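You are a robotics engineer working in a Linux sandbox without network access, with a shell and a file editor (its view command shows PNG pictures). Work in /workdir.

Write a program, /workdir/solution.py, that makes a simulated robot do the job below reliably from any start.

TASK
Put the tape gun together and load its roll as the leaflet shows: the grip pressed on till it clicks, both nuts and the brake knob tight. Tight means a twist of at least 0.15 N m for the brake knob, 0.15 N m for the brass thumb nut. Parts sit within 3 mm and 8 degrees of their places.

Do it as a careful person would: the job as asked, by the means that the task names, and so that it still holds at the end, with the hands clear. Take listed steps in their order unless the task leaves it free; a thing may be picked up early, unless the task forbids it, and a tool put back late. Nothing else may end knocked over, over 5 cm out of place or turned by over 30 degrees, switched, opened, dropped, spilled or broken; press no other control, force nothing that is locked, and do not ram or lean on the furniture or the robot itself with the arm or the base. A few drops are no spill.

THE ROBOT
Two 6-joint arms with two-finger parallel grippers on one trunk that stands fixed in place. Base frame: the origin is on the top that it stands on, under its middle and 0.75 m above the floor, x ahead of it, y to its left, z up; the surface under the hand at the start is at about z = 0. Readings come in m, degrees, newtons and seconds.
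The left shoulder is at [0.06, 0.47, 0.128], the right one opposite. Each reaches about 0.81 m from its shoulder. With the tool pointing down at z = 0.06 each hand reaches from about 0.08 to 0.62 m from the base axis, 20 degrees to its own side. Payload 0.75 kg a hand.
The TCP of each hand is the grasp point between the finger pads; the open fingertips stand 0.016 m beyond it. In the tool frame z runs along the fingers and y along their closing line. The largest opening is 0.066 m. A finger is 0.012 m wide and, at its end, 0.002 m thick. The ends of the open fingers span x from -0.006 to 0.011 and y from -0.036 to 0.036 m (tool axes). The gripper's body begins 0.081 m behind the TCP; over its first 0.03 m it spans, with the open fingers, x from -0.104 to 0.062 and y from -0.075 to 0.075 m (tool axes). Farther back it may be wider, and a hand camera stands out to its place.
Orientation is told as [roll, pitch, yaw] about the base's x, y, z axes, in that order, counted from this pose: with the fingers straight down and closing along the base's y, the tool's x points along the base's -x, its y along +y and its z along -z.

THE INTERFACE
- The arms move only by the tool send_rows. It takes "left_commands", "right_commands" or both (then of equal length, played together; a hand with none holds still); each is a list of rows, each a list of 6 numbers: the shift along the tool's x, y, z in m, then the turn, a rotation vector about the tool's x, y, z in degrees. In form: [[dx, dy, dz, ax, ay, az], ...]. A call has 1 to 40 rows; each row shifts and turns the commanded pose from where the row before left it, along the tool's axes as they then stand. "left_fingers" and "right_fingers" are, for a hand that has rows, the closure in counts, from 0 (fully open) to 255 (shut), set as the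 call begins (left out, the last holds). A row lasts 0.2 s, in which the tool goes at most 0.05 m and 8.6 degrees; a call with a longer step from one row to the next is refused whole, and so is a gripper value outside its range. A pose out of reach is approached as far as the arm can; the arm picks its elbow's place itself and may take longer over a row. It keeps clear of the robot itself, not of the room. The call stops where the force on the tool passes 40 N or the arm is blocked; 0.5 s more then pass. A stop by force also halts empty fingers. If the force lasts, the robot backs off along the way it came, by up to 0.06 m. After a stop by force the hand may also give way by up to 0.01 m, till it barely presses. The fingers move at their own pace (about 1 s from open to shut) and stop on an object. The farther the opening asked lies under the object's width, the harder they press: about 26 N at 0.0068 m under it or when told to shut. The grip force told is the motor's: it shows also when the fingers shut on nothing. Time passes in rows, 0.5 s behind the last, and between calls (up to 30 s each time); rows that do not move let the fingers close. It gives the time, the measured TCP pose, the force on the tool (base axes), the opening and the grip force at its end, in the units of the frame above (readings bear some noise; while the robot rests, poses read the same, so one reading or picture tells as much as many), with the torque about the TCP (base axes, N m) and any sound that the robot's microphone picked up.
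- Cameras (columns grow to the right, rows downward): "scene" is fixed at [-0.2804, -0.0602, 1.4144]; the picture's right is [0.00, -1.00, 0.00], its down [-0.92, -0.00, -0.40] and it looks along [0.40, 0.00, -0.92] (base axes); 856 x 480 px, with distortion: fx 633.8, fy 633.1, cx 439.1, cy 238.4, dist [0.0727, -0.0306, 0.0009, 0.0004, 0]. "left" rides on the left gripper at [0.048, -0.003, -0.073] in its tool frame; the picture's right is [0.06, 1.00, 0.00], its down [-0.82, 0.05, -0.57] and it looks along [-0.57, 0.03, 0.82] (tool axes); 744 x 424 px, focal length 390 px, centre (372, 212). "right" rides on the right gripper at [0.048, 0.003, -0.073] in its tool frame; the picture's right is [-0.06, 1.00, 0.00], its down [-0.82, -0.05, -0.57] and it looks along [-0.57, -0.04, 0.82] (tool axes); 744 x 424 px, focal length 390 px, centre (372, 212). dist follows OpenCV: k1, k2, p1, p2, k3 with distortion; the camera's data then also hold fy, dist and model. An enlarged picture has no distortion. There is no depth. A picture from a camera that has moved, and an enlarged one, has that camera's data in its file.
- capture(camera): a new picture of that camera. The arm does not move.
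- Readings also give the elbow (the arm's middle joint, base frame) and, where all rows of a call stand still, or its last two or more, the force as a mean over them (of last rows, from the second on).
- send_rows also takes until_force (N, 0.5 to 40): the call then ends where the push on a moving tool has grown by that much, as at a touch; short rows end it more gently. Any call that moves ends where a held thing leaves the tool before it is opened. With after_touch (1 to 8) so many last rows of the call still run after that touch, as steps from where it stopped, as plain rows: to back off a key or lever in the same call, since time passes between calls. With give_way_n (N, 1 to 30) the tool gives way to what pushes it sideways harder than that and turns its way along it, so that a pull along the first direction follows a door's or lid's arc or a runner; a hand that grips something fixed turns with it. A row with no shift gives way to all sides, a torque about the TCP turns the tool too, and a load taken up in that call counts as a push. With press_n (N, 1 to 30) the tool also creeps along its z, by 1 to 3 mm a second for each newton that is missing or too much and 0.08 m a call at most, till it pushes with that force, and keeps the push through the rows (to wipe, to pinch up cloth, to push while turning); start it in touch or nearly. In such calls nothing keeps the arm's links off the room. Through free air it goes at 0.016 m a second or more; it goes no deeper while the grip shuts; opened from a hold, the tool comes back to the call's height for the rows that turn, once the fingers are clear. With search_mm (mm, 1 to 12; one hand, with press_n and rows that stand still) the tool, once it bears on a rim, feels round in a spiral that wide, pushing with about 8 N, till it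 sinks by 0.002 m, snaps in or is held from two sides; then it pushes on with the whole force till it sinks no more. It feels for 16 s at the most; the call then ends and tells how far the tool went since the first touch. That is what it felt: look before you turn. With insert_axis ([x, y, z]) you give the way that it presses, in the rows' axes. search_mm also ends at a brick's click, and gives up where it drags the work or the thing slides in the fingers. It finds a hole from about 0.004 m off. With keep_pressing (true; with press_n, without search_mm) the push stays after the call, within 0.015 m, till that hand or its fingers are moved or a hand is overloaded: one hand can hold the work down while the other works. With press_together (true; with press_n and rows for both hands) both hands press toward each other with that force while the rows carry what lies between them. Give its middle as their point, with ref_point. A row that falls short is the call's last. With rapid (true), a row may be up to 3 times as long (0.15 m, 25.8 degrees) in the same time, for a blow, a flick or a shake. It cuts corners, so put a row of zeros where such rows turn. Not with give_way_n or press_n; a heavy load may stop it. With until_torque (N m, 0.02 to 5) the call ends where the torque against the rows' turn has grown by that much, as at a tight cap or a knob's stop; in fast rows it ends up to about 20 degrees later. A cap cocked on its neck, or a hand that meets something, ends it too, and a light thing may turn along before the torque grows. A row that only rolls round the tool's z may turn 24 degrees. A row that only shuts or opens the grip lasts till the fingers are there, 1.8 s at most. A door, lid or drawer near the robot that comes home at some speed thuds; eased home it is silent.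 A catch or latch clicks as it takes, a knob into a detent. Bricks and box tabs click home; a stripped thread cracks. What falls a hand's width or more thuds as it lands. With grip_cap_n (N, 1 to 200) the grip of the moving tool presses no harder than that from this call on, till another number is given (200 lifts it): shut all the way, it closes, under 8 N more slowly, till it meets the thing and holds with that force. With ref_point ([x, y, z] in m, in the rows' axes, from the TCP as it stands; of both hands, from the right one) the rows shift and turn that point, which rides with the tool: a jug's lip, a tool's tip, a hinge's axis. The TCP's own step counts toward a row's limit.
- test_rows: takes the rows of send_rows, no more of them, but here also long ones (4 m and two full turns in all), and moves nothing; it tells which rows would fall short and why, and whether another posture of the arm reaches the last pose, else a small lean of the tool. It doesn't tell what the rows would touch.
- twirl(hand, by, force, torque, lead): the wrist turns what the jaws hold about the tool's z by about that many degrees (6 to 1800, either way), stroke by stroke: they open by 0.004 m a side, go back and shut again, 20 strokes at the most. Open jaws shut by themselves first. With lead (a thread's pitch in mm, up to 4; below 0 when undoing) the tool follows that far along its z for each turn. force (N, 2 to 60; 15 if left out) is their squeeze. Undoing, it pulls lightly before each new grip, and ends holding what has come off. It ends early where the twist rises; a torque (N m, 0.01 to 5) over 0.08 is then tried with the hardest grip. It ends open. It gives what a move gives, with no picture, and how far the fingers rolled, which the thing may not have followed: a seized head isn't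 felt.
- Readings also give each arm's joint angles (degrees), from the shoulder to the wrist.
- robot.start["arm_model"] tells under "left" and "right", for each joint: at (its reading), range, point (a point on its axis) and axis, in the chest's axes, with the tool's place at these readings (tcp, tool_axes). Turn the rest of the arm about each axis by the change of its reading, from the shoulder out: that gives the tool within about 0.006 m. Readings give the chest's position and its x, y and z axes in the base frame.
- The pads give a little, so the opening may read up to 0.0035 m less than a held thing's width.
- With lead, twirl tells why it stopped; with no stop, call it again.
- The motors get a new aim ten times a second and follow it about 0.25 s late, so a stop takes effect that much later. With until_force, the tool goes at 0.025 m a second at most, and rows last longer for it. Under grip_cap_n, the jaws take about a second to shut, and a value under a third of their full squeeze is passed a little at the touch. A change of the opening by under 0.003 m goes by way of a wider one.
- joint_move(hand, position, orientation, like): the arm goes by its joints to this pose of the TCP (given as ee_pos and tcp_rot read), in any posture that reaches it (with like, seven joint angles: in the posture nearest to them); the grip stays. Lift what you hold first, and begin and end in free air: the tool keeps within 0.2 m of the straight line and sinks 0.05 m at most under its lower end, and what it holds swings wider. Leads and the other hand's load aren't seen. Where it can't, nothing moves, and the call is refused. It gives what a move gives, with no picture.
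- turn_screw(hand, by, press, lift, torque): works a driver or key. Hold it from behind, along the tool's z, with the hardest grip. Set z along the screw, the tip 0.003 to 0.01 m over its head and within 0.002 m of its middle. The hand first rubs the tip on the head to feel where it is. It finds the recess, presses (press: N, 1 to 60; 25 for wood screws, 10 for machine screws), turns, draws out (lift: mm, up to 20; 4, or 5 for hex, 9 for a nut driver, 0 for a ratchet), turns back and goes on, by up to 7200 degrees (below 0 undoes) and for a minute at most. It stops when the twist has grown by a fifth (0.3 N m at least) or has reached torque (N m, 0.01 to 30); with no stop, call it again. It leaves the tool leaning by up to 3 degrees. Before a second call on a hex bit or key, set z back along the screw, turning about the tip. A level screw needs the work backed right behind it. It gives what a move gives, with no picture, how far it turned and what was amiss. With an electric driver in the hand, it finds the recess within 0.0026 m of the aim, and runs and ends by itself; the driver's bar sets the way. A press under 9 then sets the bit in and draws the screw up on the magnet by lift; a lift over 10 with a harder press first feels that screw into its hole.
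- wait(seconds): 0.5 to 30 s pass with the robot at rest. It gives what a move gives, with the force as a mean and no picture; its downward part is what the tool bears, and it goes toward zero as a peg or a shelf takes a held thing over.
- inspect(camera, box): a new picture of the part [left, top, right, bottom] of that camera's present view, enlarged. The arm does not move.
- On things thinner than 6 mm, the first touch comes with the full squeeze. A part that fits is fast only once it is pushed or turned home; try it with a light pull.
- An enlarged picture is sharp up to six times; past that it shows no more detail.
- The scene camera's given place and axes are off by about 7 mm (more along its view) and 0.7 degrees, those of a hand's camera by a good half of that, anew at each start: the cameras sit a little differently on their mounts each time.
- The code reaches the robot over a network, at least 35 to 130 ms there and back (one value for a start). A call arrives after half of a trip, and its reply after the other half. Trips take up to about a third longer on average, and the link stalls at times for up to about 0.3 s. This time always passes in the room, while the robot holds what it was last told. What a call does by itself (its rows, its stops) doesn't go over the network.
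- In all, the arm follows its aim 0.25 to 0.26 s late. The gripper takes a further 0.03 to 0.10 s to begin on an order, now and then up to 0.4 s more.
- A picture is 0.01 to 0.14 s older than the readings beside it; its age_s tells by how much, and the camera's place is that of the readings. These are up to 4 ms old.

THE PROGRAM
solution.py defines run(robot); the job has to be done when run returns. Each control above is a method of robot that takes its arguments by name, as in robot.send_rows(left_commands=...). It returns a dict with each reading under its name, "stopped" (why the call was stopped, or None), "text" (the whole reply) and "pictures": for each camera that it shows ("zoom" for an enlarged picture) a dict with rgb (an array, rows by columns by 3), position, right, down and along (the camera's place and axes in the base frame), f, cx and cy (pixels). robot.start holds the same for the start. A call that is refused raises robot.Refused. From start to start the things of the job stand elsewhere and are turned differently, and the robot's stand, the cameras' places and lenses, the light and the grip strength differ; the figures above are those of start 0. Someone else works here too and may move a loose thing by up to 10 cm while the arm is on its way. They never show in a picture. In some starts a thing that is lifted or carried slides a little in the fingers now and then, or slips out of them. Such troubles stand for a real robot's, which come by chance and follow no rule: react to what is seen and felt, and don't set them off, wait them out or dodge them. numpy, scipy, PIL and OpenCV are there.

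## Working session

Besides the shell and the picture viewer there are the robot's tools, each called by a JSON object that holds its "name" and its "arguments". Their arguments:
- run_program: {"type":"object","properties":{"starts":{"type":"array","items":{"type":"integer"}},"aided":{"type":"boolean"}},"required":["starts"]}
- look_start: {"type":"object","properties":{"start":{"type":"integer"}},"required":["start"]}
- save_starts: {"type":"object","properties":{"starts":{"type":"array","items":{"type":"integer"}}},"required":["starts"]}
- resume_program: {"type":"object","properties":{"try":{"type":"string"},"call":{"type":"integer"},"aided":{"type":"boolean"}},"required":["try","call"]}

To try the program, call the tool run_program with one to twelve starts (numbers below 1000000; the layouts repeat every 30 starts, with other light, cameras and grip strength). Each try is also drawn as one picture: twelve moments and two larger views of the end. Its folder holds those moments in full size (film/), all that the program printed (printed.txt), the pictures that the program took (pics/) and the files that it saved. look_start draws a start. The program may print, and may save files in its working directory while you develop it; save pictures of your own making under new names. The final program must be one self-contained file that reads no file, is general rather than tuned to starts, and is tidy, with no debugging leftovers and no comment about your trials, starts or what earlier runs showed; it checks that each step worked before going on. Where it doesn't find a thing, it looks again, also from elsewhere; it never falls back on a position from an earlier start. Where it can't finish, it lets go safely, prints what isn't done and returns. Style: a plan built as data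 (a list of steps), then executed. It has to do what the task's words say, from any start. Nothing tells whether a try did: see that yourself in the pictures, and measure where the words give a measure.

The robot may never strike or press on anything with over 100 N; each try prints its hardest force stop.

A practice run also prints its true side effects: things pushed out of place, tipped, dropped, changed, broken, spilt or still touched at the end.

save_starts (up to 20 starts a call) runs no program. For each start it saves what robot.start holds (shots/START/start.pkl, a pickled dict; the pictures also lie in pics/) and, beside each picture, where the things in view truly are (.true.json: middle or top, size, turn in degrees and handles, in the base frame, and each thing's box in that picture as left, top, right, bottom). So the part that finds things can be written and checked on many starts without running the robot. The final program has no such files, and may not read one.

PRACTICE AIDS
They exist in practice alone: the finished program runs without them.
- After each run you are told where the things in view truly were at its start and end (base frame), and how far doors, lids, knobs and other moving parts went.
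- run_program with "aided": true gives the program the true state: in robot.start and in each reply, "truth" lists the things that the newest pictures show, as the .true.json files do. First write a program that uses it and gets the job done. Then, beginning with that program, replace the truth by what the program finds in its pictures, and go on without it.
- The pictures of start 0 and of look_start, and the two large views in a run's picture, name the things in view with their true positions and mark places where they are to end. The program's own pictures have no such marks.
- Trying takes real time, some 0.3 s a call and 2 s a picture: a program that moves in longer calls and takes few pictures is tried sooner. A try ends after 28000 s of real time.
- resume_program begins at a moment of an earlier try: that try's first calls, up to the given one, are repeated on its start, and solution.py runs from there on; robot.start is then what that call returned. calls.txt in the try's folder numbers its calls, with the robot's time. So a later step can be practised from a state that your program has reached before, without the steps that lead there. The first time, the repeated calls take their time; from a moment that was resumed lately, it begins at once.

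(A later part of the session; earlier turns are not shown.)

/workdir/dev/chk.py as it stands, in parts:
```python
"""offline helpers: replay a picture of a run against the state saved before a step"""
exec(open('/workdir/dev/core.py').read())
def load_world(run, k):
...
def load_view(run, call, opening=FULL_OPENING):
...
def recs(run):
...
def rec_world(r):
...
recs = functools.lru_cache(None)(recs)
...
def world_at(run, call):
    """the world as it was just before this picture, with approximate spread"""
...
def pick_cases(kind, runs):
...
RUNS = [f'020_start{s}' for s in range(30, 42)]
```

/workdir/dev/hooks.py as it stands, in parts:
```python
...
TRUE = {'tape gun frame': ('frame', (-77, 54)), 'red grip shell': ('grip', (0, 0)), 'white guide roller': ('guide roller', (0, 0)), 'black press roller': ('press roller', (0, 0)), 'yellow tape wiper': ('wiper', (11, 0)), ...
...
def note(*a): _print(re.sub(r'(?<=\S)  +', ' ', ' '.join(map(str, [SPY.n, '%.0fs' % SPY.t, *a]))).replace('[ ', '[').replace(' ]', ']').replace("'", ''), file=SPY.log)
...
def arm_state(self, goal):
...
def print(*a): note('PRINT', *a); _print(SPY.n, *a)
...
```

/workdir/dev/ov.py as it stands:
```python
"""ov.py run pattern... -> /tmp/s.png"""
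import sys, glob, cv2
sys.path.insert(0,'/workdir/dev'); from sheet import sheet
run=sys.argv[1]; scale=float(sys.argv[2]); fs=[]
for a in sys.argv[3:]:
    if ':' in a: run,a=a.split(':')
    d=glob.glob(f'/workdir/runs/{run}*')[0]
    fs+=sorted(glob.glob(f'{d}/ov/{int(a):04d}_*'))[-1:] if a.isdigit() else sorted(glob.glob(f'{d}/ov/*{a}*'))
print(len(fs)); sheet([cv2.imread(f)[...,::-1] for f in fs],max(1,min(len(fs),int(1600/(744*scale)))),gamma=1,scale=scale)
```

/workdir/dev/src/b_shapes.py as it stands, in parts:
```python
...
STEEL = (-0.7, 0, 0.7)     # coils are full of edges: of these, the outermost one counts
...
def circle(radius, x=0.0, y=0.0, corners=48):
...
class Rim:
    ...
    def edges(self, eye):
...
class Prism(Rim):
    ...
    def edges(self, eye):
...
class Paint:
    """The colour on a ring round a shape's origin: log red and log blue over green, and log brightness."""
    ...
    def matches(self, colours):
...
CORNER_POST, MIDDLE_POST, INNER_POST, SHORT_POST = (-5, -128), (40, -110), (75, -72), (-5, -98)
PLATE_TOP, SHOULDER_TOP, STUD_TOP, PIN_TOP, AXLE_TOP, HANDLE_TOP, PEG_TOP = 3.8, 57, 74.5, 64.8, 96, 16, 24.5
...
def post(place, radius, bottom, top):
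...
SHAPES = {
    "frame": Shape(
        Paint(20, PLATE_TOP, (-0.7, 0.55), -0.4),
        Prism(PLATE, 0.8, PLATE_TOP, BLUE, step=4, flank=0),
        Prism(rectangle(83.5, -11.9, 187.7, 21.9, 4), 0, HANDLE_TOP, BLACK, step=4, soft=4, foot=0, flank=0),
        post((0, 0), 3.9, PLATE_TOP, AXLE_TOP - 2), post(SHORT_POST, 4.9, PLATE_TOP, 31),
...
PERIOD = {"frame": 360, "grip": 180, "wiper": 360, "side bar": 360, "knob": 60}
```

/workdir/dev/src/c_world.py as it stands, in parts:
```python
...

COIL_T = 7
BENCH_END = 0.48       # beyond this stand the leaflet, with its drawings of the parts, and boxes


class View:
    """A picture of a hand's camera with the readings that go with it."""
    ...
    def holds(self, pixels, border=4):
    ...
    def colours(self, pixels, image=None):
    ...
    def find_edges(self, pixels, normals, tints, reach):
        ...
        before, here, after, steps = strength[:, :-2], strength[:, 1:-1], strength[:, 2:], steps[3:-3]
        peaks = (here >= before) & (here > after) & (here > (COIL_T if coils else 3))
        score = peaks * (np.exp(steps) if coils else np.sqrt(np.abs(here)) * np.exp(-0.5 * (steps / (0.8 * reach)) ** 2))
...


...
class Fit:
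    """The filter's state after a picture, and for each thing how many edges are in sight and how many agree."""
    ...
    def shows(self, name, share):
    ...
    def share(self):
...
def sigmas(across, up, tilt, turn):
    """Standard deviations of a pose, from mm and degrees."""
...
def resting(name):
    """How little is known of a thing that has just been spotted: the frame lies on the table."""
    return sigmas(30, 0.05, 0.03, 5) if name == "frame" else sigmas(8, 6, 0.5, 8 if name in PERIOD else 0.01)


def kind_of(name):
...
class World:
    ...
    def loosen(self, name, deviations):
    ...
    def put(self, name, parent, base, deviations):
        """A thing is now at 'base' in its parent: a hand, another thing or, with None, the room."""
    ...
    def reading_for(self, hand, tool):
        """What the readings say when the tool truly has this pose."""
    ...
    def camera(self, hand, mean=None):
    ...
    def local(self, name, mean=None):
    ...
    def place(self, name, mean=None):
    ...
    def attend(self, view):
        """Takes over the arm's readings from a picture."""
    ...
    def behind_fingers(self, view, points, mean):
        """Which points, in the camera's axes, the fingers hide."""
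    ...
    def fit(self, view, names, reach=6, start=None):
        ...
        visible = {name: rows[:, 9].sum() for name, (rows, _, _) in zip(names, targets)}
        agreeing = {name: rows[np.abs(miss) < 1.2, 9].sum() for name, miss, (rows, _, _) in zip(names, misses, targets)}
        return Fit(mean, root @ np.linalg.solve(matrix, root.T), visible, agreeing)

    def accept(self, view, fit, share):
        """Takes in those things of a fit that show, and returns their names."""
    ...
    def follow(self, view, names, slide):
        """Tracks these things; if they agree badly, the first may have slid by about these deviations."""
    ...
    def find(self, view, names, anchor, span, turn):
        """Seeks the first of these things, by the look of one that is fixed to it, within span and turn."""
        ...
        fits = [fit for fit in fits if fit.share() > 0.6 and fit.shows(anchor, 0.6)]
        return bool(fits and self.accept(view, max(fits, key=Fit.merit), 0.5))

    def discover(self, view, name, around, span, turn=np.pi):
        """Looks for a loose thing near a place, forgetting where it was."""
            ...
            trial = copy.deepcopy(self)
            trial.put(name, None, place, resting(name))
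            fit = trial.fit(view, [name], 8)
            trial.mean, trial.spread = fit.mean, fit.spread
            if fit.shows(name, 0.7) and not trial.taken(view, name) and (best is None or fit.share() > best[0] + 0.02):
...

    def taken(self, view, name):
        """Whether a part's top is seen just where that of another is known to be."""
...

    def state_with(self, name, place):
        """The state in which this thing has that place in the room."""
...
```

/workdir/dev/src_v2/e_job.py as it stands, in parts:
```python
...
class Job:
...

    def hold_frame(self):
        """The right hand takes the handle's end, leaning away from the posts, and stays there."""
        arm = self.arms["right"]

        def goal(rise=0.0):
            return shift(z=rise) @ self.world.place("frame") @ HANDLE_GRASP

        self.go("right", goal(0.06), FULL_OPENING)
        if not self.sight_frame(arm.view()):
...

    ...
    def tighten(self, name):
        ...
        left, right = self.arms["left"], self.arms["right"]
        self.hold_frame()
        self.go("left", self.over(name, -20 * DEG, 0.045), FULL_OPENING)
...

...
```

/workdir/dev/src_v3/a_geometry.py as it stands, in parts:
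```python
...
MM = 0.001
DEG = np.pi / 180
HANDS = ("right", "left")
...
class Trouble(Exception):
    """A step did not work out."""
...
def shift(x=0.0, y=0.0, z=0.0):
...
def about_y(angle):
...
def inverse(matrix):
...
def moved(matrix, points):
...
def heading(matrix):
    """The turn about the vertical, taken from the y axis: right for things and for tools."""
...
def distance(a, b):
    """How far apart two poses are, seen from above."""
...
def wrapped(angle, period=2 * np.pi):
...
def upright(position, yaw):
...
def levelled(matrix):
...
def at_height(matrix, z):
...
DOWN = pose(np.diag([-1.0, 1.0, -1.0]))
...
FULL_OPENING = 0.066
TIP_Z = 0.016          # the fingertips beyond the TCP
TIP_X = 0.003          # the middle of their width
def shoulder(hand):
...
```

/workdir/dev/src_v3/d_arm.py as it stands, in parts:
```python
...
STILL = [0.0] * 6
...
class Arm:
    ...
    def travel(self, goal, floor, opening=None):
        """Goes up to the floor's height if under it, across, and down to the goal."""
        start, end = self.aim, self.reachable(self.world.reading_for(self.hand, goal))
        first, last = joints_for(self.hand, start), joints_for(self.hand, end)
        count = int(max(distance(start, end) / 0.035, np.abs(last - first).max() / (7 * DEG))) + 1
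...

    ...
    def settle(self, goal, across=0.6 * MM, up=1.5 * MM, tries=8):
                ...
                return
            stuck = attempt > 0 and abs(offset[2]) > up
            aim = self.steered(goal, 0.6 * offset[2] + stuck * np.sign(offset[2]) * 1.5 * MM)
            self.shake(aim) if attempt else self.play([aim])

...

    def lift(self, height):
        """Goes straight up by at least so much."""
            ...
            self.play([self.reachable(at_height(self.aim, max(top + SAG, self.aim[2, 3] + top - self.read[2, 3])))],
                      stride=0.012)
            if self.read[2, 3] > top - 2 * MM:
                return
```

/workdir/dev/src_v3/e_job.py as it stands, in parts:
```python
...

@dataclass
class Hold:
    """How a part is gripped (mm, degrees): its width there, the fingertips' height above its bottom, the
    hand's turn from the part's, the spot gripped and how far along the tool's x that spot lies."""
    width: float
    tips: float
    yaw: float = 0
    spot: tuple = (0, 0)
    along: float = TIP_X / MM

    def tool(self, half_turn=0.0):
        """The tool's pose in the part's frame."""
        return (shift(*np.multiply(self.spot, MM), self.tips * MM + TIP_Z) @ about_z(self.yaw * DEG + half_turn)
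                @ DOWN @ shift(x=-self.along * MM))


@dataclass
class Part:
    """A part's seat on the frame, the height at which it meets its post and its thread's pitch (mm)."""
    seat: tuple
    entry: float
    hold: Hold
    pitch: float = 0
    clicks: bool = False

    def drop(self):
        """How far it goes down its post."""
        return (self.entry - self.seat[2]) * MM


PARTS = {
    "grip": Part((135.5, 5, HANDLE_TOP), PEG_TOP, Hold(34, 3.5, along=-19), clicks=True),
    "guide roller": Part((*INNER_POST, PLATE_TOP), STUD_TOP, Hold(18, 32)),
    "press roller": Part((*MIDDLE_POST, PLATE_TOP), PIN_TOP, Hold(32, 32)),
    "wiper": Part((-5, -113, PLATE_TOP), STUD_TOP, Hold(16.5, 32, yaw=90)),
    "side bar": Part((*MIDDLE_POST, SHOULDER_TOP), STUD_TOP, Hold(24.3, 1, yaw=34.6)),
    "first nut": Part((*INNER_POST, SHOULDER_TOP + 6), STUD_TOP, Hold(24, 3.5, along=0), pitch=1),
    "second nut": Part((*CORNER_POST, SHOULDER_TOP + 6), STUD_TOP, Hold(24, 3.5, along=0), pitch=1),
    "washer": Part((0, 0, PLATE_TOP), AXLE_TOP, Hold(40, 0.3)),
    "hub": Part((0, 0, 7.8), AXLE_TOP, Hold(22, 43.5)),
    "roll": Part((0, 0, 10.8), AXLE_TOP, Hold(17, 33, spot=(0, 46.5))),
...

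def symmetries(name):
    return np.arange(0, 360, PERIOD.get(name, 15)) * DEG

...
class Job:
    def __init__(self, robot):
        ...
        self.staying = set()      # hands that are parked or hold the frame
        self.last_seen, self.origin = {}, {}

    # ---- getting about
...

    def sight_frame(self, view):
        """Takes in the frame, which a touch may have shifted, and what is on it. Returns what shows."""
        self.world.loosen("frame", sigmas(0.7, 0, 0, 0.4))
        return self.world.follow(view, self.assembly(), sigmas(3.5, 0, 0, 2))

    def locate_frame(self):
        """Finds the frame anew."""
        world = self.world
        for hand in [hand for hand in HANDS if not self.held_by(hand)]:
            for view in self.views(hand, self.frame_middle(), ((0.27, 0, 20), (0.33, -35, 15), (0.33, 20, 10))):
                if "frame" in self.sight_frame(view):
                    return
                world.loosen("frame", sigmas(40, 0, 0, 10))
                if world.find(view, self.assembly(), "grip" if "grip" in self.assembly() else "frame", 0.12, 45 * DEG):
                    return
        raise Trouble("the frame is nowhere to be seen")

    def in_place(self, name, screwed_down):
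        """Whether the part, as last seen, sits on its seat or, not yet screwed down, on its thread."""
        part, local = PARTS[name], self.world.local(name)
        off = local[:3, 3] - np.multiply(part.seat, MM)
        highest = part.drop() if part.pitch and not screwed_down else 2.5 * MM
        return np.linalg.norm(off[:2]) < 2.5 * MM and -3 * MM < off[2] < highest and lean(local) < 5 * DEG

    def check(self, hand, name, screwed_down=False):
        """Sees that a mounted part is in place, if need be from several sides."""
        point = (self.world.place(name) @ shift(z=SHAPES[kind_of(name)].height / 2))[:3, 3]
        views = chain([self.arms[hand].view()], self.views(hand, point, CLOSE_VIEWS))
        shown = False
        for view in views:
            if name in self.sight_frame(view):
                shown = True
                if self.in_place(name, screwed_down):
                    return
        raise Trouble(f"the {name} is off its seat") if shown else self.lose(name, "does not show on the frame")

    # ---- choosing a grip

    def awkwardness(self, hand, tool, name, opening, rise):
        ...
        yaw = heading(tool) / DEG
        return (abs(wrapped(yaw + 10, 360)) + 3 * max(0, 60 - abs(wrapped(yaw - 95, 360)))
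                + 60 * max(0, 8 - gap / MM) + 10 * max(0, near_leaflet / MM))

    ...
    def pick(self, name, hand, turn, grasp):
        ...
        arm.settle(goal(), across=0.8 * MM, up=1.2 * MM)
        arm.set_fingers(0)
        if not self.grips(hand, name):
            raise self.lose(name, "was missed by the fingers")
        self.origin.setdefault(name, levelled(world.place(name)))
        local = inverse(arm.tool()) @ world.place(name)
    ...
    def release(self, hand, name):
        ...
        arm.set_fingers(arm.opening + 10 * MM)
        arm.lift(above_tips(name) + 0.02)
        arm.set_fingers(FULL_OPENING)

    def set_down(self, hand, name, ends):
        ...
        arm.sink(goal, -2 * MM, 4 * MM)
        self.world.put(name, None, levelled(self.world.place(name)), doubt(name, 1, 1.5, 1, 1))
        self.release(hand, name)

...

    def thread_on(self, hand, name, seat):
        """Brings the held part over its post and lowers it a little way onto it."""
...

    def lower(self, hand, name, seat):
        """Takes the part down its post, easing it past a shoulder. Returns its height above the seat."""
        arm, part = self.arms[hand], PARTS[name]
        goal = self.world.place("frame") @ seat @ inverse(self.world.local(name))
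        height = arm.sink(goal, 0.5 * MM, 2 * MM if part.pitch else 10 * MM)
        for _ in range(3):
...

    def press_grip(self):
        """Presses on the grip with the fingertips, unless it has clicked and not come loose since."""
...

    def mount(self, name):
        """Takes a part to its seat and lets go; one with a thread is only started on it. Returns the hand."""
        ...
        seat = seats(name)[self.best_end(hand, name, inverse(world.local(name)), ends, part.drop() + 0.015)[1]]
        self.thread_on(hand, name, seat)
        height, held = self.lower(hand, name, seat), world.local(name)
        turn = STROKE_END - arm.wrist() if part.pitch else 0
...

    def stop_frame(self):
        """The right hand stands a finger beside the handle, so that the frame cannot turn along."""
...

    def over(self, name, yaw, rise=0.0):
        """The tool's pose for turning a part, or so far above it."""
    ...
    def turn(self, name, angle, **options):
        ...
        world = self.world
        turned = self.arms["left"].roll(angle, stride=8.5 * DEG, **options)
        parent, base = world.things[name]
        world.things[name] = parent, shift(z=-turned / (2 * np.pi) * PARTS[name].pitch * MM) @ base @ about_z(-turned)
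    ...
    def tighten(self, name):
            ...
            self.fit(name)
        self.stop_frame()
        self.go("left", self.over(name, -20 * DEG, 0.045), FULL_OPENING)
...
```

View /tmp/s.png

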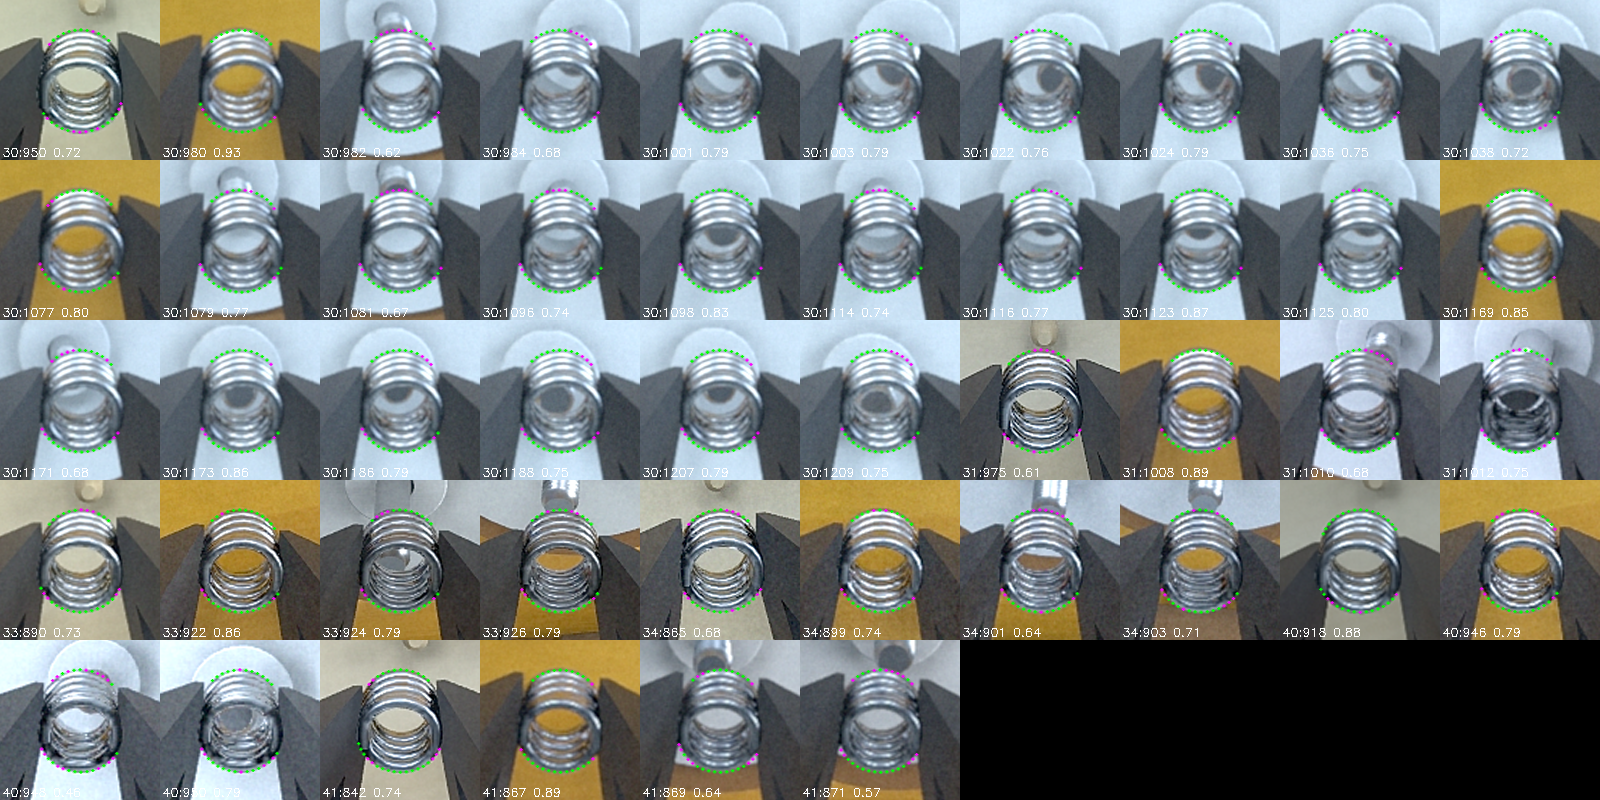

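```bash
cd /workdir && cat > /tmp/e.py <<'E'
import sys; sys.path.insert(0,'/workdir/dev'); from sub import *
sub('src/c_world.py',
 ('COIL_T = 7\n',''),('(COIL_T if coils else 3)','(9 if coils else 3)'),
 ("BENCH_END = 0.48       # beyond this stand the leaflet, with its drawings of the parts, and boxes\n",
  "BENCH_END = 0.48       # beyond this stand the leaflet, with its drawings of the parts, and boxes\nBOARD_TOP = 0.008      # the parts are laid out on grey boards\nWOOD = Paint(0, 0, (0.35, -1.3), -0.2)\n"),
 ('''        agreeing = {name: rows[np.abs(miss) < 1.2, 9].sum() for name, miss, (rows, _, _) in zip(names, misses, targets)}
''','''        agreeing = {name: rows[np.abs(miss) < np.where((rows[:, 6:9] == STEEL).all(1), 2, 1.2), 9].sum()
                    for name, miss, (rows, _, _) in zip(names, misses, targets)}
'''),
 ('''return sigmas(30, 0.05, 0.03, 5) if name == "frame" else sigmas(8, 6, 0.5, 8 if name in PERIOD else 0.01)''',
  '''return sigmas(30, 0.05, 0.03, 5) if name == "frame" else sigmas(8, 2, 0.5, 8 if name in PERIOD else 0.01)'''),
 ('''        return bool(fits and self.accept(view, max(fits, key=Fit.merit), 0.5))''','''        return self.accept(view, max(fits, key=Fit.merit), 0.5) if fits else []'''),
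 ('''            trial.put(name, None, place, resting(name))
            fit = trial.fit(view, [name], 8)
''','''            trial.put(name, None, at_height(place, self.ground(view, name, place)), resting(name))
            fit = trial.fit(view, [name], 8, trial.state_with(name, place))
'''),
 ('''    def taken(self, view, name):''','''    def ground(self, view, name, place):
        """The height of what a thing stands on, told by the colour round it."""
        if name == "frame":
            return 0.0
        ring = np.c_[circle(min(SHAPES[kind_of(name)].radius + 4 * MM, 0.06), corners=24), np.zeros(24)]
        points = moved(inverse(self.camera(view.hand)) @ place, ring)
        pixels = view.pixels(points)
        pixels = pixels[view.holds(pixels) & ~self.behind_fingers(view, points, self.mean)]
        return 0.0 if len(pixels) and WOOD.matches(view.colours(pixels[None])).mean() > 0.55 else BOARD_TOP

    def taken(self, view, name):'''))
E
python3 /tmp/e.py; cat > /tmp/a.py <<'E'
exec(open('/workdir/dev/chk.py').read())
for kind in [k for k in SHAPES if k!='frame']:
    res=[];bad=[]
    for run,call,name,around,old in pick_cases(kind,RUNS):
        w=world_at(run,call); v=load_view(run,call); w.attend(v)
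        if name in PERIOD:
            r=[r for r in recs(run) if r[0]>=call and name in r[4]['things']][0]; around=upright(around[:3,3],heading(rec_world(r).place(name)))
        w.things.pop(name,None)
        if w.discover(v,name,around,.02,15*DEG):
            P=w.place(name); f=w.fit(v,[name],3); g=w.things[name][1][2,3]
            ring = np.c_[circle(min(SHAPES[kind_of(name)].radius + 4 * MM, 0.06), corners=24), np.zeros(24)]; pts=moved(inverse(w.camera(v.hand))@P,ring); px=v.pixels(pts); px=px[v.holds(px)&~w.behind_fingers(v,pts,w.mean)]
            res.append((f.share(),(P[2,3]-g)/MM,g/MM,WOOD.matches(v.colours(px[None])).mean()))
            if abs(res[-1][1])>2.5: bad.append(f'z {run[-2:]}:{call} {res[-1][1]:.1f} g{g/MM:.0f}')
        else: bad.append(f'{run[-2:]}:{call}({old})')
    res=np.array(res); print(kind,len(res),'share',np.sort(res[:,0])[[0,len(res)//2]],'z %.1f sd %.1f'%(res[:,1].mean(),res[:,1].std()),'wood table',np.sort(res[res[:,2]==0,3])[:2],'board',np.sort(res[res[:,2]>0,3])[-2:],*bad)
E
time python3 /tmp/a.py
```

```text
grip 12 share [0.98 1.  ] z 6.9 sd 1.1 wood table [0.64 0.64] board [] z 30:35 8.6 g0 z 31:37 6.6 g0 z 32:35 8.7 g0 z 33:35 6.8 g0 z 34:35 6.5 g0 z 35:35 7.7 g0 z 36:35 7.2 g0 z 37:35 6.3 g0 z 38:35 4.8 g0 z 39:35 7.5 g0 40:35(False) z 40:46 5.9 g0 z 41:35 6.5 g0
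guide roller 12 share [0.95 0.98] z 6.1 sd 1.1 wood table [0.79 0.79] board [] z 30:79 7.0 g0 z 31:80 5.4 g0 z 32:84 7.6 g0 z 33:72 5.2 g0 z 34:76 6.1 g0 z 35:74 7.1 g0 z 36:74 7.0 g0 z 37:80 6.0 g0 z 38:78 3.4 g0 z 39:72 6.5 g0 z 40:89 6.0 g0 z 41:78 5.8 g0
press roller 12 share [0.97 0.98] z 5.9 sd 3.3 wood table [0.58 0.58] board [0.47 0.52] z 30:129 8.7 g0 z 31:138 6.7 g0 z 32:135 8.6 g0 z 33:121 6.4 g0 z 35:119 8.3 g0 35:201(False) 35:224(False) 35:247(False) 35:270(False) 35:300(False) z 36:118 7.8 g0 z 37:135 7.0 g0 z 39:119 6.1 g0 z 40:138 6.6 g0 z 41:135 6.7 g0Traceback (most recent call last):
  File "/tmp/a.py", line 7, in <module>
    r=[r for r in recs(run) if r[0]>=call and name in r[4]['things']][0]; around=upright(around[:3,3],heading(rec_world(r).place(name)))
      ~~~~~~~~~~~~~~~~~~~~~~~~~~~~~~~~~~~~~~~~~~~~~~~~~~~~~~~~~~~~~~~^^^
IndexError: list index out of range

real	0m11.282s
user	0m19.651s
sys	0m0.300s
```

```bash
cd /workdir && cat > /tmp/a.py <<'E'
exec(open('/workdir/dev/chk.py').read())
T=[];B=[]
for kind in ('nut','spring','knob','washer','disc','hub','guide roller','roll'):
    for run,call,name,around,old in pick_cases(kind,RUNS):
        if old!='True': continue
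        r=[r for r in recs(run) if r[0]==call][0]; w=rec_world(r); v=load_view(run,call); P=w.place(name)
        z=min((t for t in r[5] if TRUE[t['name']][0]==kind),key=lambda t:np.linalg.norm(np.array(t['centre'][:2])-P[:2,3]))['foot_top_z'][0]
        ring = np.c_[circle(min(SHAPES[kind_of(name)].radius + 4 * MM, 0.06), corners=24), np.zeros(24)]; pts=moved(inverse(w.camera(v.hand))@P,ring); px=v.pixels(pts); px=px[v.holds(px)&~w.behind_fingers(v,pts,w.mean)]
        c=v.colours(px[None])[0]+3; (T if z<.004 else B).append((round(float(np.median(c[:,2]/c[:,0])),2),kind,z))
print(sorted(T)[-5:],sorted(T)[:2]); print(sorted(B)[:6],sorted(B)[-1],set(b[2] for b in B))
E
python3 /tmp/a.py
```

```text
[(0.27, 'hub', 0.0), (0.27, 'hub', 0.0), (0.28, 'hub', 0.0), (0.28, 'nut', 0.0), (0.29, 'hub', 0.0)] [(0.18, 'knob', 0.0), (0.18, 'nut', 0.0)]
[(0.72, 'disc', 0.008), (0.72, 'hub', 0.008), (0.74, 'hub', 0.008), (0.75, 'roll', 0.008), (0.76, 'roll', 0.008), (0.77, 'hub', 0.008)] (1.07, 'guide roller', 0.008) {0.008, 0.016}
```

```bash
cd /workdir && echo 'print([b for b in B if b[2]>.01])' >> /tmp/a.py && python3 /tmp/a.py | tail -1 | cut -c1-300; cat > /tmp/e.py <<'E'
import sys; sys.path.insert(0,'/workdir/dev'); from sub import *
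sub('src/c_world.py',
 ("BOARD_TOP = 0.008      # the parts are laid out on grey boards\nWOOD = Paint(0, 0, (0.35, -1.3), -0.2)\n","BOARD_TOP = 0.008      # the parts are laid out on grey boards; the bench is yellow\n"),
 ('''        pixels = view.pixels(points)
        pixels = pixels[view.holds(pixels) & ~self.behind_fingers(view, points, self.mean)]
        return 0.0 if len(pixels) and WOOD.matches(view.colours(pixels[None])).mean() > 0.55 else BOARD_TOP
''','''        pixels = view.pixels(points)
        colours = view.colours(pixels[None])[0][view.holds(pixels) & ~self.behind_fingers(view, points, self.mean)]
        return 0.0 if (colours[:, 2] < 0.5 * colours[:, 0]).sum() > 0.55 * len(colours) else BOARD_TOP
'''))
E
python3 /tmp/e.py; cat > dev/t_pick.py <<'E'
exec(open('/workdir/dev/chk.py').read())
for kind in [k for k in SHAPES if k!='frame']:
    res=[];bad=[]
    for run,call,name,around,old in pick_cases(kind,RUNS):
        w=world_at(run,call); v=load_view(run,call); w.attend(v)
        if name in PERIOD:
            r=[r for r in recs(run) if r[0]>=call and name in r[4]['things']]
            if not r: continue
            around=upright(around[:3,3],heading(rec_world(r[0]).place(name)))
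        w.things.pop(name,None)
        if w.discover(v,name,around,.02,15*DEG):
            P=w.place(name); f=w.fit(v,[name],3); g=w.things[name][1][2,3]
            res.append((f.share(),(P[2,3]-g)/MM))
            if abs(res[-1][1])>2.5: bad.append(f'z{run[-2:]}:{call}={res[-1][1]:.1f}/g{g/MM:.0f}')
        else: bad.append(f'{run[-2:]}:{call}({old[0]})')
    res=np.array(res); print(kind,len(res),'share',np.sort(res[:,0])[[0,len(res)//2]],'z %.1f sd %.1f'%(res[:,1].mean(),res[:,1].std()),*bad[:9])
E
python3 dev/t_pick.py
```

```text
[(0.93, 'washer', 0.016), (0.91, 'washer', 0.016), (1.01, 'washer', 0.016), (0.78, 'washer', 0.016), (0.91, 'washer', 0.016), (0.82, 'washer', 0.016), (0.9, 'washer', 0.016), (0.84, 'washer', 0.016)]
grip 12 share [0.98 1.  ] z -0.2 sd 1.2 z38:35=-2.5/g8 40:35(F)
guide roller 12 share [0.96 0.98] z -0.6 sd 1.2 z38:78=-3.5/g8
press roller 12 share [0.97 0.98] z -0.3 sd 1.0 35:201(F) 35:224(F) 35:247(F) 35:270(F) 35:300(F)
wiper 23 share [0.89 0.98] z 1.6 sd 2.6 z30:180=2.8/g8 z32:186=10.6/g0 37:318(F) 37:324(F) 37:332(F) 37:338(F) 37:340(F) 37:342(F) 37:399(F)
side bar 9 share [0.99 1.  ] z 7.5 sd 0.8 z30:265=8.3/g8 z31:260=6.8/g8 z32:279=9.0/g8 z33:247=7.1/g8 z34:250=7.7/g8 z36:251=8.1/g8 z39:250=6.9/g8 z40:268=6.9/g8 z41:261=7.0/g8
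nut 42 share [0.7  0.96] z 0.6 sd 0.7 39:456(F) 39:535(F) 39:554(F) 39:573(T) z39:599=-3.1/g0
washer 8 share [0.97 0.99] z 5.6 sd 0.5 z30:741=5.6/g8 z31:711=4.6/g8 z32:1041=6.0/g8 z33:596=5.1/g8 z34:628=6.3/g8 z36:792=6.0/g8 z40:698=5.3/g8 z41:607=5.5/g8
hub 19 share [0.88 0.92] z -1.2 sd 0.5Traceback (most recent call last):
  File "/workdir/dev/t_pick.py", line 16, in <module>
    res=np.array(res); print(kind,len(res),'share',np.sort(res[:,0])[[0,len(res)//2]],'z %.1f sd %.1f'%(res[:,1].mean(),res[:,1].std()),*bad[:9])
                                                           ~~~^^^^^
IndexError: too many indices for array: array is 1-dimensional, but 2 were indexed
```

```bash
cd /workdir && cat > /tmp/e.py <<'E'
import sys; sys.path.insert(0,'/workdir/dev'); from sub import *
between('src/c_world.py','    def ground(self, view, name, place):','    def taken(self, view, name):','''    def ground(self, view, place):
        """The height of what a small thing stands on, told by the colour round it."""
        points = moved(inverse(self.camera(view.hand)) @ place, np.c_[circle(12 * MM, corners=24), np.zeros(24)])
        red, _, blue = np.median(view.colours(view.pixels(points)[None])[0], axis=0)
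        return 0.0 if blue < 0.5 * red else BOARD_TOP

''')
sub('src/c_world.py',
 ('''            trial.put(name, None, at_height(place, self.ground(view, name, place)), resting(name))
''','''            trial.put(name, None, at_height(place, self.ground(view, place)) if name == "spring" else place, resting(name))
'''),
 ('''    """How little is known of a thing that has just been spotted: the frame lies on the table."""
    return sigmas(30, 0.05, 0.03, 5) if name == "frame" else sigmas(8, 2, 0.5, 8 if name in PERIOD else 0.01)''',
  '''    """How little is known of a thing that has just been spotted. The frame lies on the bench; the
    spring is too small to tell its distance by, so it is taken to stand on what lies round it."""
    if name == "frame":
        return sigmas(30, 0.05, 0.03, 5)
    return sigmas(8, 0.8 if name == "spring" else 6, 0.5, 8 if name in PERIOD else 0.01)'''))
E
cat dev/sub.py; python3 /tmp/e.py; sed -i "s/if k!='frame'\]/if k not in ('frame','roll')]/; s/(P\[2,3\]-g)\/MM))/(P[2,3]\/MM+4)%8-4))/" dev/t_pick.py; grep -n "def ground" -A9 dev/src/c_world.py; python3 dev/t_pick.py;  python3 dev/ov.py 020_start39 0.7 456
```

```text
def sub(path, *pairs):
    path='/workdir/dev/'+path; s=open(path).read()
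    for a,b in pairs:
        assert s.count(a)==1, (s.count(a), a)
        s=s.replace(a,b)
    open(path,'w').write(s)
def between(path, first, last, new):
    path='/workdir/dev/'+path; s=open(path).read(); assert s.count(first)==1,(s.count(first),first)
    a=s.index(first); b=s.index(last,a+1) if last else len(s); open(path,'w').write(s[:a]+new+s[b:])
304:    def ground(self, view, place):
305-        """The height of what a small thing stands on, told by the colour round it."""
306-        points = moved(inverse(self.camera(view.hand)) @ place, np.c_[circle(12 * MM, corners=24), np.zeros(24)])
307-        red, _, blue = np.median(view.colours(view.pixels(points)[None])[0], axis=0)
308-        return 0.0 if blue < 0.5 * red else BOARD_TOP
309-
310-    def taken(self, view, name):
311-        """Whether a part's top is seen just where that of another is known to be."""
312-        back = inverse(self.camera(view.hand))
313-        tops = {other: (back @ self.place(other) @ shift(z=SHAPES[kind_of(other)].height))[:3, 3] for other in self.things}
grip 12 share [0.98 1.  ] z -0.2 sd 1.3 z38:35=-2.8/g4 40:35(F)
guide roller 12 share [0.96 0.98] z 0.0 sd 1.5 z38:78=4.0/g6
press roller 12 share [0.97 0.98] z -0.4 sd 1.1 35:201(F) 35:224(F) 35:247(F) 35:270(F) 35:300(F) z38:129=-2.6/g1
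wiper 23 share [0.9  0.99] z 0.7 sd 1.3 z30:180=3.1/g11 z32:186=3.5/g10 37:318(F) 37:324(F) 37:332(F) 37:338(F) 37:340(F) 37:342(F) 37:399(F)
side bar 9 share [0.99 1.  ] z 0.5 sd 0.9
nut 43 share [0.7  0.96] z 0.5 sd 1.1 39:456(F) 39:535(F) 39:554(F) z39:573=-3.7/g-0 z39:599=-3.7/g-3
washer 8 share [0.97 0.99] z -2.2 sd 0.5 z31:711=-3.2/g8 z33:596=-2.7/g9
hub 19 share [0.88 0.92] z -1.2 sd 0.5
disc 6 share [1. 1.] z -0.6 sd 0.5 33:823(F)
spring 17 share [0.81 0.92] z -0.1 sd 0.3 31:1048(F)
knob 17 share [0.97 1.  ] z 1.4 sd 0.7
1
```

View /tmp/s.png

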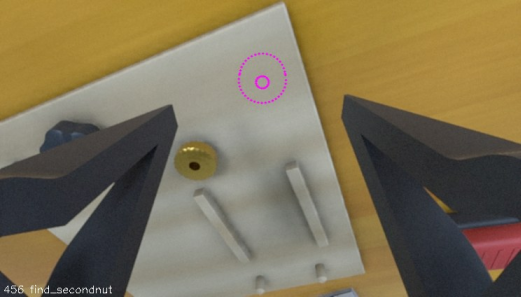

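```bash
cd /workdir && cat > /tmp/e.py <<'E'
import sys; sys.path.insert(0,'/workdir/dev'); from sub import *
sub('src/d_arm.py',
 ('''        start, end = self.aim, self.reachable(self.world.reading_for(self.hand, goal))
''','''        if self.tool()[2, 3] < floor - 4 * MM and distance(self.tool(), goal) > 5 * MM:
            self.lift(floor - self.tool()[2, 3], stride=0.03)
        start, end = self.aim, self.reachable(self.world.reading_for(self.hand, goal))
'''),
 ('''    def lift(self, height):''','''    def lift(self, height, stride=0.012):'''),
 ('''                      stride=0.012)
''','''                      stride)
'''),
 ('''            stuck = attempt > 0 and abs(offset[2]) > up
''','''            if offset[2] < -up and self.bearing():
                return
            stuck = attempt > 0 and abs(offset[2]) > up
'''))
between('src/e_job.py','@dataclass\nclass Part:','def symmetries(name):','''@dataclass
class Part:
    """A part's seat on the frame, the heights at which it meets an edge of its post, and its thread's pitch (mm)."""
    seat: tuple
    edges: tuple
    hold: Hold
    pitch: float = 0
    clicks: bool = False

    def drop(self, edge=0):
        """How far it goes down from an edge."""
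        return (self.edges[edge] - self.seat[2]) * MM


PARTS = {
    "grip": Part((135.5, 5, HANDLE_TOP), (PEG_TOP,), Hold(34, 3.5, along=-19), clicks=True),
    "guide roller": Part((*INNER_POST, PLATE_TOP), (STUD_TOP, SHOULDER_TOP), Hold(18, 32)),
    "press roller": Part((*MIDDLE_POST, PLATE_TOP), (PIN_TOP, SHOULDER_TOP), Hold(32, 32)),
    "wiper": Part((-5, -113, PLATE_TOP), (STUD_TOP, SHOULDER_TOP), Hold(16.5, 32, yaw=90)),
    "side bar": Part((*MIDDLE_POST, SHOULDER_TOP), (STUD_TOP,), Hold(24.3, 1, yaw=34.6)),
    "first nut": Part((*INNER_POST, SHOULDER_TOP + 6), (STUD_TOP,), Hold(24, 3.5, along=0), pitch=1),
    "second nut": Part((*CORNER_POST, SHOULDER_TOP + 6), (STUD_TOP,), Hold(24, 3.5, along=0), pitch=1),
    "washer": Part((0, 0, PLATE_TOP), (AXLE_TOP,), Hold(40, 0.3)),
    "hub": Part((0, 0, 7.8), (AXLE_TOP,), Hold(22, 43.5)),
    "roll": Part((0, 0, 10.8), (AXLE_TOP,), Hold(17, 33, spot=(0, 46.5))),
    "disc": Part((0, 0, 60.8), (AXLE_TOP,), Hold(24, 4.5)),
    "spring": Part((0, 0, 70.8), (AXLE_TOP,), Hold(14, 3)),
    "knob": Part((0, 0, 83), (AXLE_TOP,), Hold(32, 3, yaw=90, along=0), pitch=1.25),
}

# The fingertips on the grip: in its middle to press it on, and at its end, leaning out of the
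# other hand's way, to hold the frame down.
FINGERTIPS = shift(z=TIP_Z) @ DOWN @ shift(x=-TIP_X)
GRIP_MIDDLE = shift(0.1355, 0.005, 0.032) @ FINGERTIPS
GRIP_END = shift(0.17, 0.005, 0.034) @ about_y(32 * DEG) @ FINGERTIPS
CLOSE_VIEWS = (0.18, -10, 15), (0.2, -55, 10), (0.22, 25, 25)
NUDGES = np.array([(0, 0), (0, 0), (1, 0), (-0.5, 0.9), (-0.5, -0.9), (-1.3, 0), (0.7, 1.2), (0.7, -1.2)]) * MM
TIGHT = 0.15           # N m
STROKE_END = 150 * DEG


''')
between('src/e_job.py','    def sight_frame(self, view):','    def in_place(self','''    def sight_frame(self, view):
        """Takes in the frame, which a touch may have shifted, and what is on it. Returns what shows."""
        self.world.loosen("frame", sigmas(0.7, 0, 0, 0.4))
        return self.world.follow(view, self.assembly(), sigmas(3.5, 0, 0, 2))

    def seek_frame(self, view):
        """The same for a frame that may have been moved a long way."""
        shown = self.sight_frame(view)
        if "frame" in shown:
            return shown
        self.world.loosen("frame", sigmas(40, 0, 0, 10))
        anchors = [name for name in ("grip", "frame") if name in self.assembly()]
        return next(filter(None, (self.world.find(view, self.assembly(), name, 0.12, 45 * DEG) for name in anchors)), [])

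    def locate_frame(self):
        for hand in [hand for hand in HANDS if not self.held_by(hand)]:
            views = self.views(hand, self.frame_middle(), ((0.27, 0, 20), (0.33, -35, 15), (0.33, 20, 10)))
            if any(map(self.seek_frame, views)):
                return
        raise Trouble("the frame is nowhere to be seen")

''')
between('src/e_job.py','    def check(self, hand, name','    # ---- choosing a grip','''    def check(self, hand, name, screwed_down=False):
        """Sees that a mounted part is in place, if need be from several sides."""
        point = (self.world.place(name) @ shift(z=SHAPES[kind_of(name)].height / 2))[:3, 3]
        seen = False
        for shown in chain([self.sight_frame(self.arms[hand].view())],
                           map(self.seek_frame, self.views(hand, point, CLOSE_VIEWS))):
            seen |= name in shown
            if name in shown and self.in_place(name, screwed_down):
                return
        raise Trouble(f"the {name} is off its seat") if seen else self.lose(name, "does not show on the frame")

''')
sub('src/e_job.py',
 ('''        self.last_seen, self.origin = {}, {}
''','''        self.last_seen, self.origin, self.failed_grips = {}, {}, []
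'''),
 ('''        return (abs(wrapped(yaw + 10, 360)) + 3 * max(0, 60 - abs(wrapped(yaw - 95, 360)))
''','''        failures = sum(distance(tool, failed) < 0.015 and abs(wrapped(yaw - heading(failed) / DEG, 180)) < 40
                       for failed in self.failed_grips)
        return (abs(wrapped(yaw + 10, 360)) + 3 * max(0, 60 - abs(wrapped(yaw - 95, 360))) + 300 * failures
'''),
 ('''        arm.set_fingers(0)
        if not self.grips(hand, name):
            raise self.lose(name, "was missed by the fingers")
        self.origin''','''        if arm.miss(goal())[0][2] > -3 * MM:
            arm.set_fingers(0)
        if not self.grips(hand, name):
            self.failed_grips.append(goal())
            raise self.lose(name, "was missed by the fingers")
        self.origin'''),
 ('''        arm.lift(above_tips(name) + 0.02)
        arm.set_fingers(FULL_OPENING)
''','''        arm.lift(max(above_tips(name) + 0.02, self.floor(hand, arm.tool()) - arm.tool()[2, 3]), stride=0.02)
        arm.set_fingers(FULL_OPENING)
'''),
 ('''        self.world.put(name, None, levelled(self.world.place(name)), doubt(name, 1, 1.5, 1, 1))
''','''        self.world.put(name, None, at_height(levelled(self.world.place(name)), ends[0][2, 3]), doubt(name, 1, 1.5, 1, 1))
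'''))
between('src/e_job.py','    def thread_on(self, hand, name, seat):','    def lower(self, hand','''    def carried(self, name, seat, rise=0.0):
        """The tool's pose with its load so far above this seat."""
        return shift(z=rise) @ self.world.place("frame") @ seat @ inverse(self.world.local(name))

    def bring_over(self, hand, name, seat):
        """Takes the held part to just above its post."""
        arm, drop = self.arms[hand], PARTS[name].drop()
        self.go(hand, self.vantage(hand, self.carried(name, seat, drop + 0.03)))
        if not self.sight_frame(self.sight_load(hand, name)):
            raise Trouble("the frame is not where it was")
        above = self.carried(name, seat, drop + 0.025)
        if distance(arm.tool(), above) > 0.012:
            arm.approach(at_height(above, max(arm.tool()[2, 3], above[2, 3])))
        arm.approach(self.carried(name, seat, drop + 0.012))

    def ease_past(self, hand, name, seat, edge):
        """Lowers the held part past an edge so high above its seat; if it lands on it, tries close by."""
        arm, past = self.arms[hand], edge - (2 * MM if PARTS[name].pitch else min(5 * MM, edge / 2))
        for nudge in NUDGES:
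            self.sight_frame(self.sight_load(hand, name))
            spot = shift(*nudge) @ seat
            if arm.miss(self.carried(name, spot, edge + 0.005))[0][2] < -2 * MM:
                arm.approach(self.carried(name, spot, edge + 0.005))
            arm.settle(self.carried(name, spot, edge + 0.004), across=0.5 * MM, up=2.2 * MM)
            if arm.sink(self.carried(name, spot), past, 3 * MM) <= past + 0.7 * MM:
                return spot
            arm.play([at_height(arm.aim, arm.read[2, 3] + 0.012)])
        raise Trouble(f"the {name} does not go onto its post")

''')
sub('src/e_job.py',
 ('''        """Takes the part down its post, easing it past a shoulder. Returns its height above the seat."""
        arm, part = self.arms[hand], PARTS[name]
        goal = self.world.place("frame") @ seat @ inverse(self.world.local(name))
''','''        """Takes the part down its post, shaking it loose if it sticks. Returns its height above the seat."""
        arm, part = self.arms[hand], PARTS[name]
        for edge in range(len(part.edges)):
            spot = self.ease_past(hand, name, seat, part.drop(edge))
        goal = self.carried(name, spot)
'''),
 ('''        self.thread_on(hand, name, seat)
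''','''        self.bring_over(hand, name, seat)
'''))
between('src/e_job.py','    def press_grip(self):','    def mount(self, name):','''    def touch_grip(self, spot):
        """Sets the right hand's fingertips on the grip."""
        arm = self.arms["right"]
        self.go("right", shift(z=0.04) @ self.world.place("frame") @ spot, FULL_OPENING)
        if "grip" not in self.sight_frame(arm.view()):
            raise Trouble("the grip does not show on the handle")
        top = self.world.place("frame") @ spot
        arm.set_fingers(10 * MM)
        arm.approach(shift(z=0.012) @ top)
        if abs(arm.sink(top, -6 * MM, 3 * MM)) > 5.5 * MM:
            raise Trouble("the fingers do not meet the grip")

    def press_grip(self):
        """Presses on the grip, unless it has clicked and not come loose since."""
        if self.latched():
            return
        arm = self.arms["right"]
        self.touch_grip(GRIP_MIDDLE)
        for force in (15, 25):
            if not self.latched():
                arm.send([STILL] * 8, press_n=force)
                arm.lose_aim()
        arm.lift(0.035)
        arm.set_fingers(FULL_OPENING)
        if not self.latched():
            raise Trouble("the grip does not click")

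''')
between('src/e_job.py','    def stop_frame(self):','    def over(self, name','''    def hold_frame(self):
        """The right hand holds the frame down on the bench, so that it cannot turn along."""
        arm = self.arms["right"]
        self.touch_grip(GRIP_END)
        arm.play([at_height(arm.aim, arm.read[2, 3] - 0.03)], stride=5 * MM)
        self.staying.add("right")

''')
sub('src/e_job.py',('self.stop_frame()','self.hold_frame()'),
 ('''        turned = self.arms["left"].roll(angle, stride=8.5 * DEG, **options)
''','''        loose = world.local(name)[2, 3] / MM - PARTS[name].seat[2] > 3
        turned = self.arms["left"].roll(angle, stride=(20 if loose else 8.5) * DEG, **options)
'''))
E
python3 /tmp/e.py && cat > dev/x/hold.py <<'E'
_hf = Job.hold_frame
def hf(self):
    _hf(self); a = self.arms['right']; note('HOLD', arm_state(a, self.world.place('frame') @ GRIP_END))
Job.hold_frame = hf
E
cat dev/x/hold.py >> dev/hooks.py; python3 dev/build.py dev 'STEPS=range(10,11); RESUME="/workdir/runs/017_start24/state_10.pkl"' ; sed -i 's/job.sounds = \[.snap.\];/job.sounds = ["snap"]; job.failed_grips = [];/' dev/hooks.py; python3 dev/build.py dev 'STEPS=range(10,11); RESUME="/workdir/runs/017_start24/state_10.pkl"'
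```

```text
1734 lines
1734 lines
```

```bash
cd /workdir && cat > /tmp/e.py <<'E'
import sys; sys.path.insert(0,'/workdir/dev'); from sub import *
sub('src/e_job.py',('''            if arm.sink(self.carried(name, spot), past, 3 * MM) <= past + 0.7 * MM:
                return spot
            arm.play([at_height(arm.aim, arm.read[2, 3] + 0.012)])
''','''            hover = arm.aim
            if arm.sink(self.carried(name, spot), past, 3 * MM) <= past + 0.7 * MM:
                return spot
            arm.play([shift(z=0.009) @ hover])
'''))
E
python3 /tmp/e.py; python3 dev/build.py dev 'STEPS=range(10,11); RESUME="/workdir/runs/017_start24/state_10.pkl"'
```

```text
1735 lines
```

{"name": "resume_program", "arguments": {"try": "017_start24", "call": 437, "aided": true}}

```text
start 24: the program ran to its end; ended at 837 s after 110 calls; force stops 0; side effects: none; picture: runs/021_start24/film.png
truly, at the start (base frame, m): tape gun frame middle [0.297, 0.02, 0.048], turned -100.0 degrees; green brake washer middle [0.325, 0.208, 0.018], turned -93.0 degrees; orange roll hub middle [0.201, 0.224, 0.035], turned -93.0 degrees; brown tape roll middle [0.318, 0.334, 0.032], turned -93.0 degrees; white retaining disc middle [0.201, 0.354, 0.013], turned -93.0 degrees; brake spring middle [0.2, -0.336, 0.014], turned -91.0 degrees; black press roller middle [0.375, -0.189, 0.034], turned -91.0 degrees; white guide roller middle [0.374, -0.244, 0.034], turned -91.0 degrees; yellow tape wiper middle [0.365, -0.333, 0.034], turned -91.0 degrees; blue side bar middle [0.301, -0.208, 0.019], turned -91.0 degrees; brake knob middle [0.199, -0.283, 0.016], turned -91.0 degrees; brass thumb nut middle [0.203, -0.176, 0.015], turned -91.0 degrees;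 brass thumb nut middle [0.202, -0.226, 0.015], turned -91.0 degrees; red grip shell middle [0.259, -0.314, 0.016], turned -91.0 degrees; roller board middle [0.286, -0.262, 0.011], turned -91.0 degrees; gashed adapter box lid middle [0.586, 0.049, 0.048], turned to -0.0 degrees (shut 0.0, open 170.0)
truly, at the end (base frame, m): tape gun frame middle [0.3, 0.03, 0.048], turned -97.0 degrees; green brake washer middle [0.325, 0.208, 0.018], turned -93.0 degrees; orange roll hub middle [0.201, 0.224, 0.035], turned -93.0 degrees; brown tape roll middle [0.318, 0.334, 0.032], turned -93.0 degrees; white retaining disc middle [0.201, 0.354, 0.013], turned -93.0 degrees; brake spring middle [0.198, -0.336, 0.014], turned -91.0 degrees; black press roller middle [0.249, 0.073, 0.03], turned -24.0 degrees; white guide roller middle [0.282, 0.034, 0.03], turned -14.0 degrees; yellow tape wiper middle [0.253, 0.129, 0.03], turned -97.0 degrees; blue side bar middle [0.26, 0.078, 0.06], turned -96.0 degrees; brake knob middle [0.197, -0.283, 0.016], turned -91.0 degrees; brass thumb nut middle [0.202, -0.176, 0.015], turned -91.0 degrees; brass thumb nut middle [0.283, 0.034, 0.069], turned -102.0 degrees; red grip shell middle [0.352, -0.034, 0.024], turned -97.0 degrees; reel board middle [0.264, 0.286, 0.012], turned -93.0 degrees; roller board middle [0.285, -0.263, 0.011], turned -91.0 degrees
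truly, parts that move: gashed adapter box lid turns from 0 (shut) to 170 (open) degrees: -0 at the start, -0 to -0 on the way, -0 at the end
536 done, t 818 first nut twist 0.12 first nut twist 0.25
```

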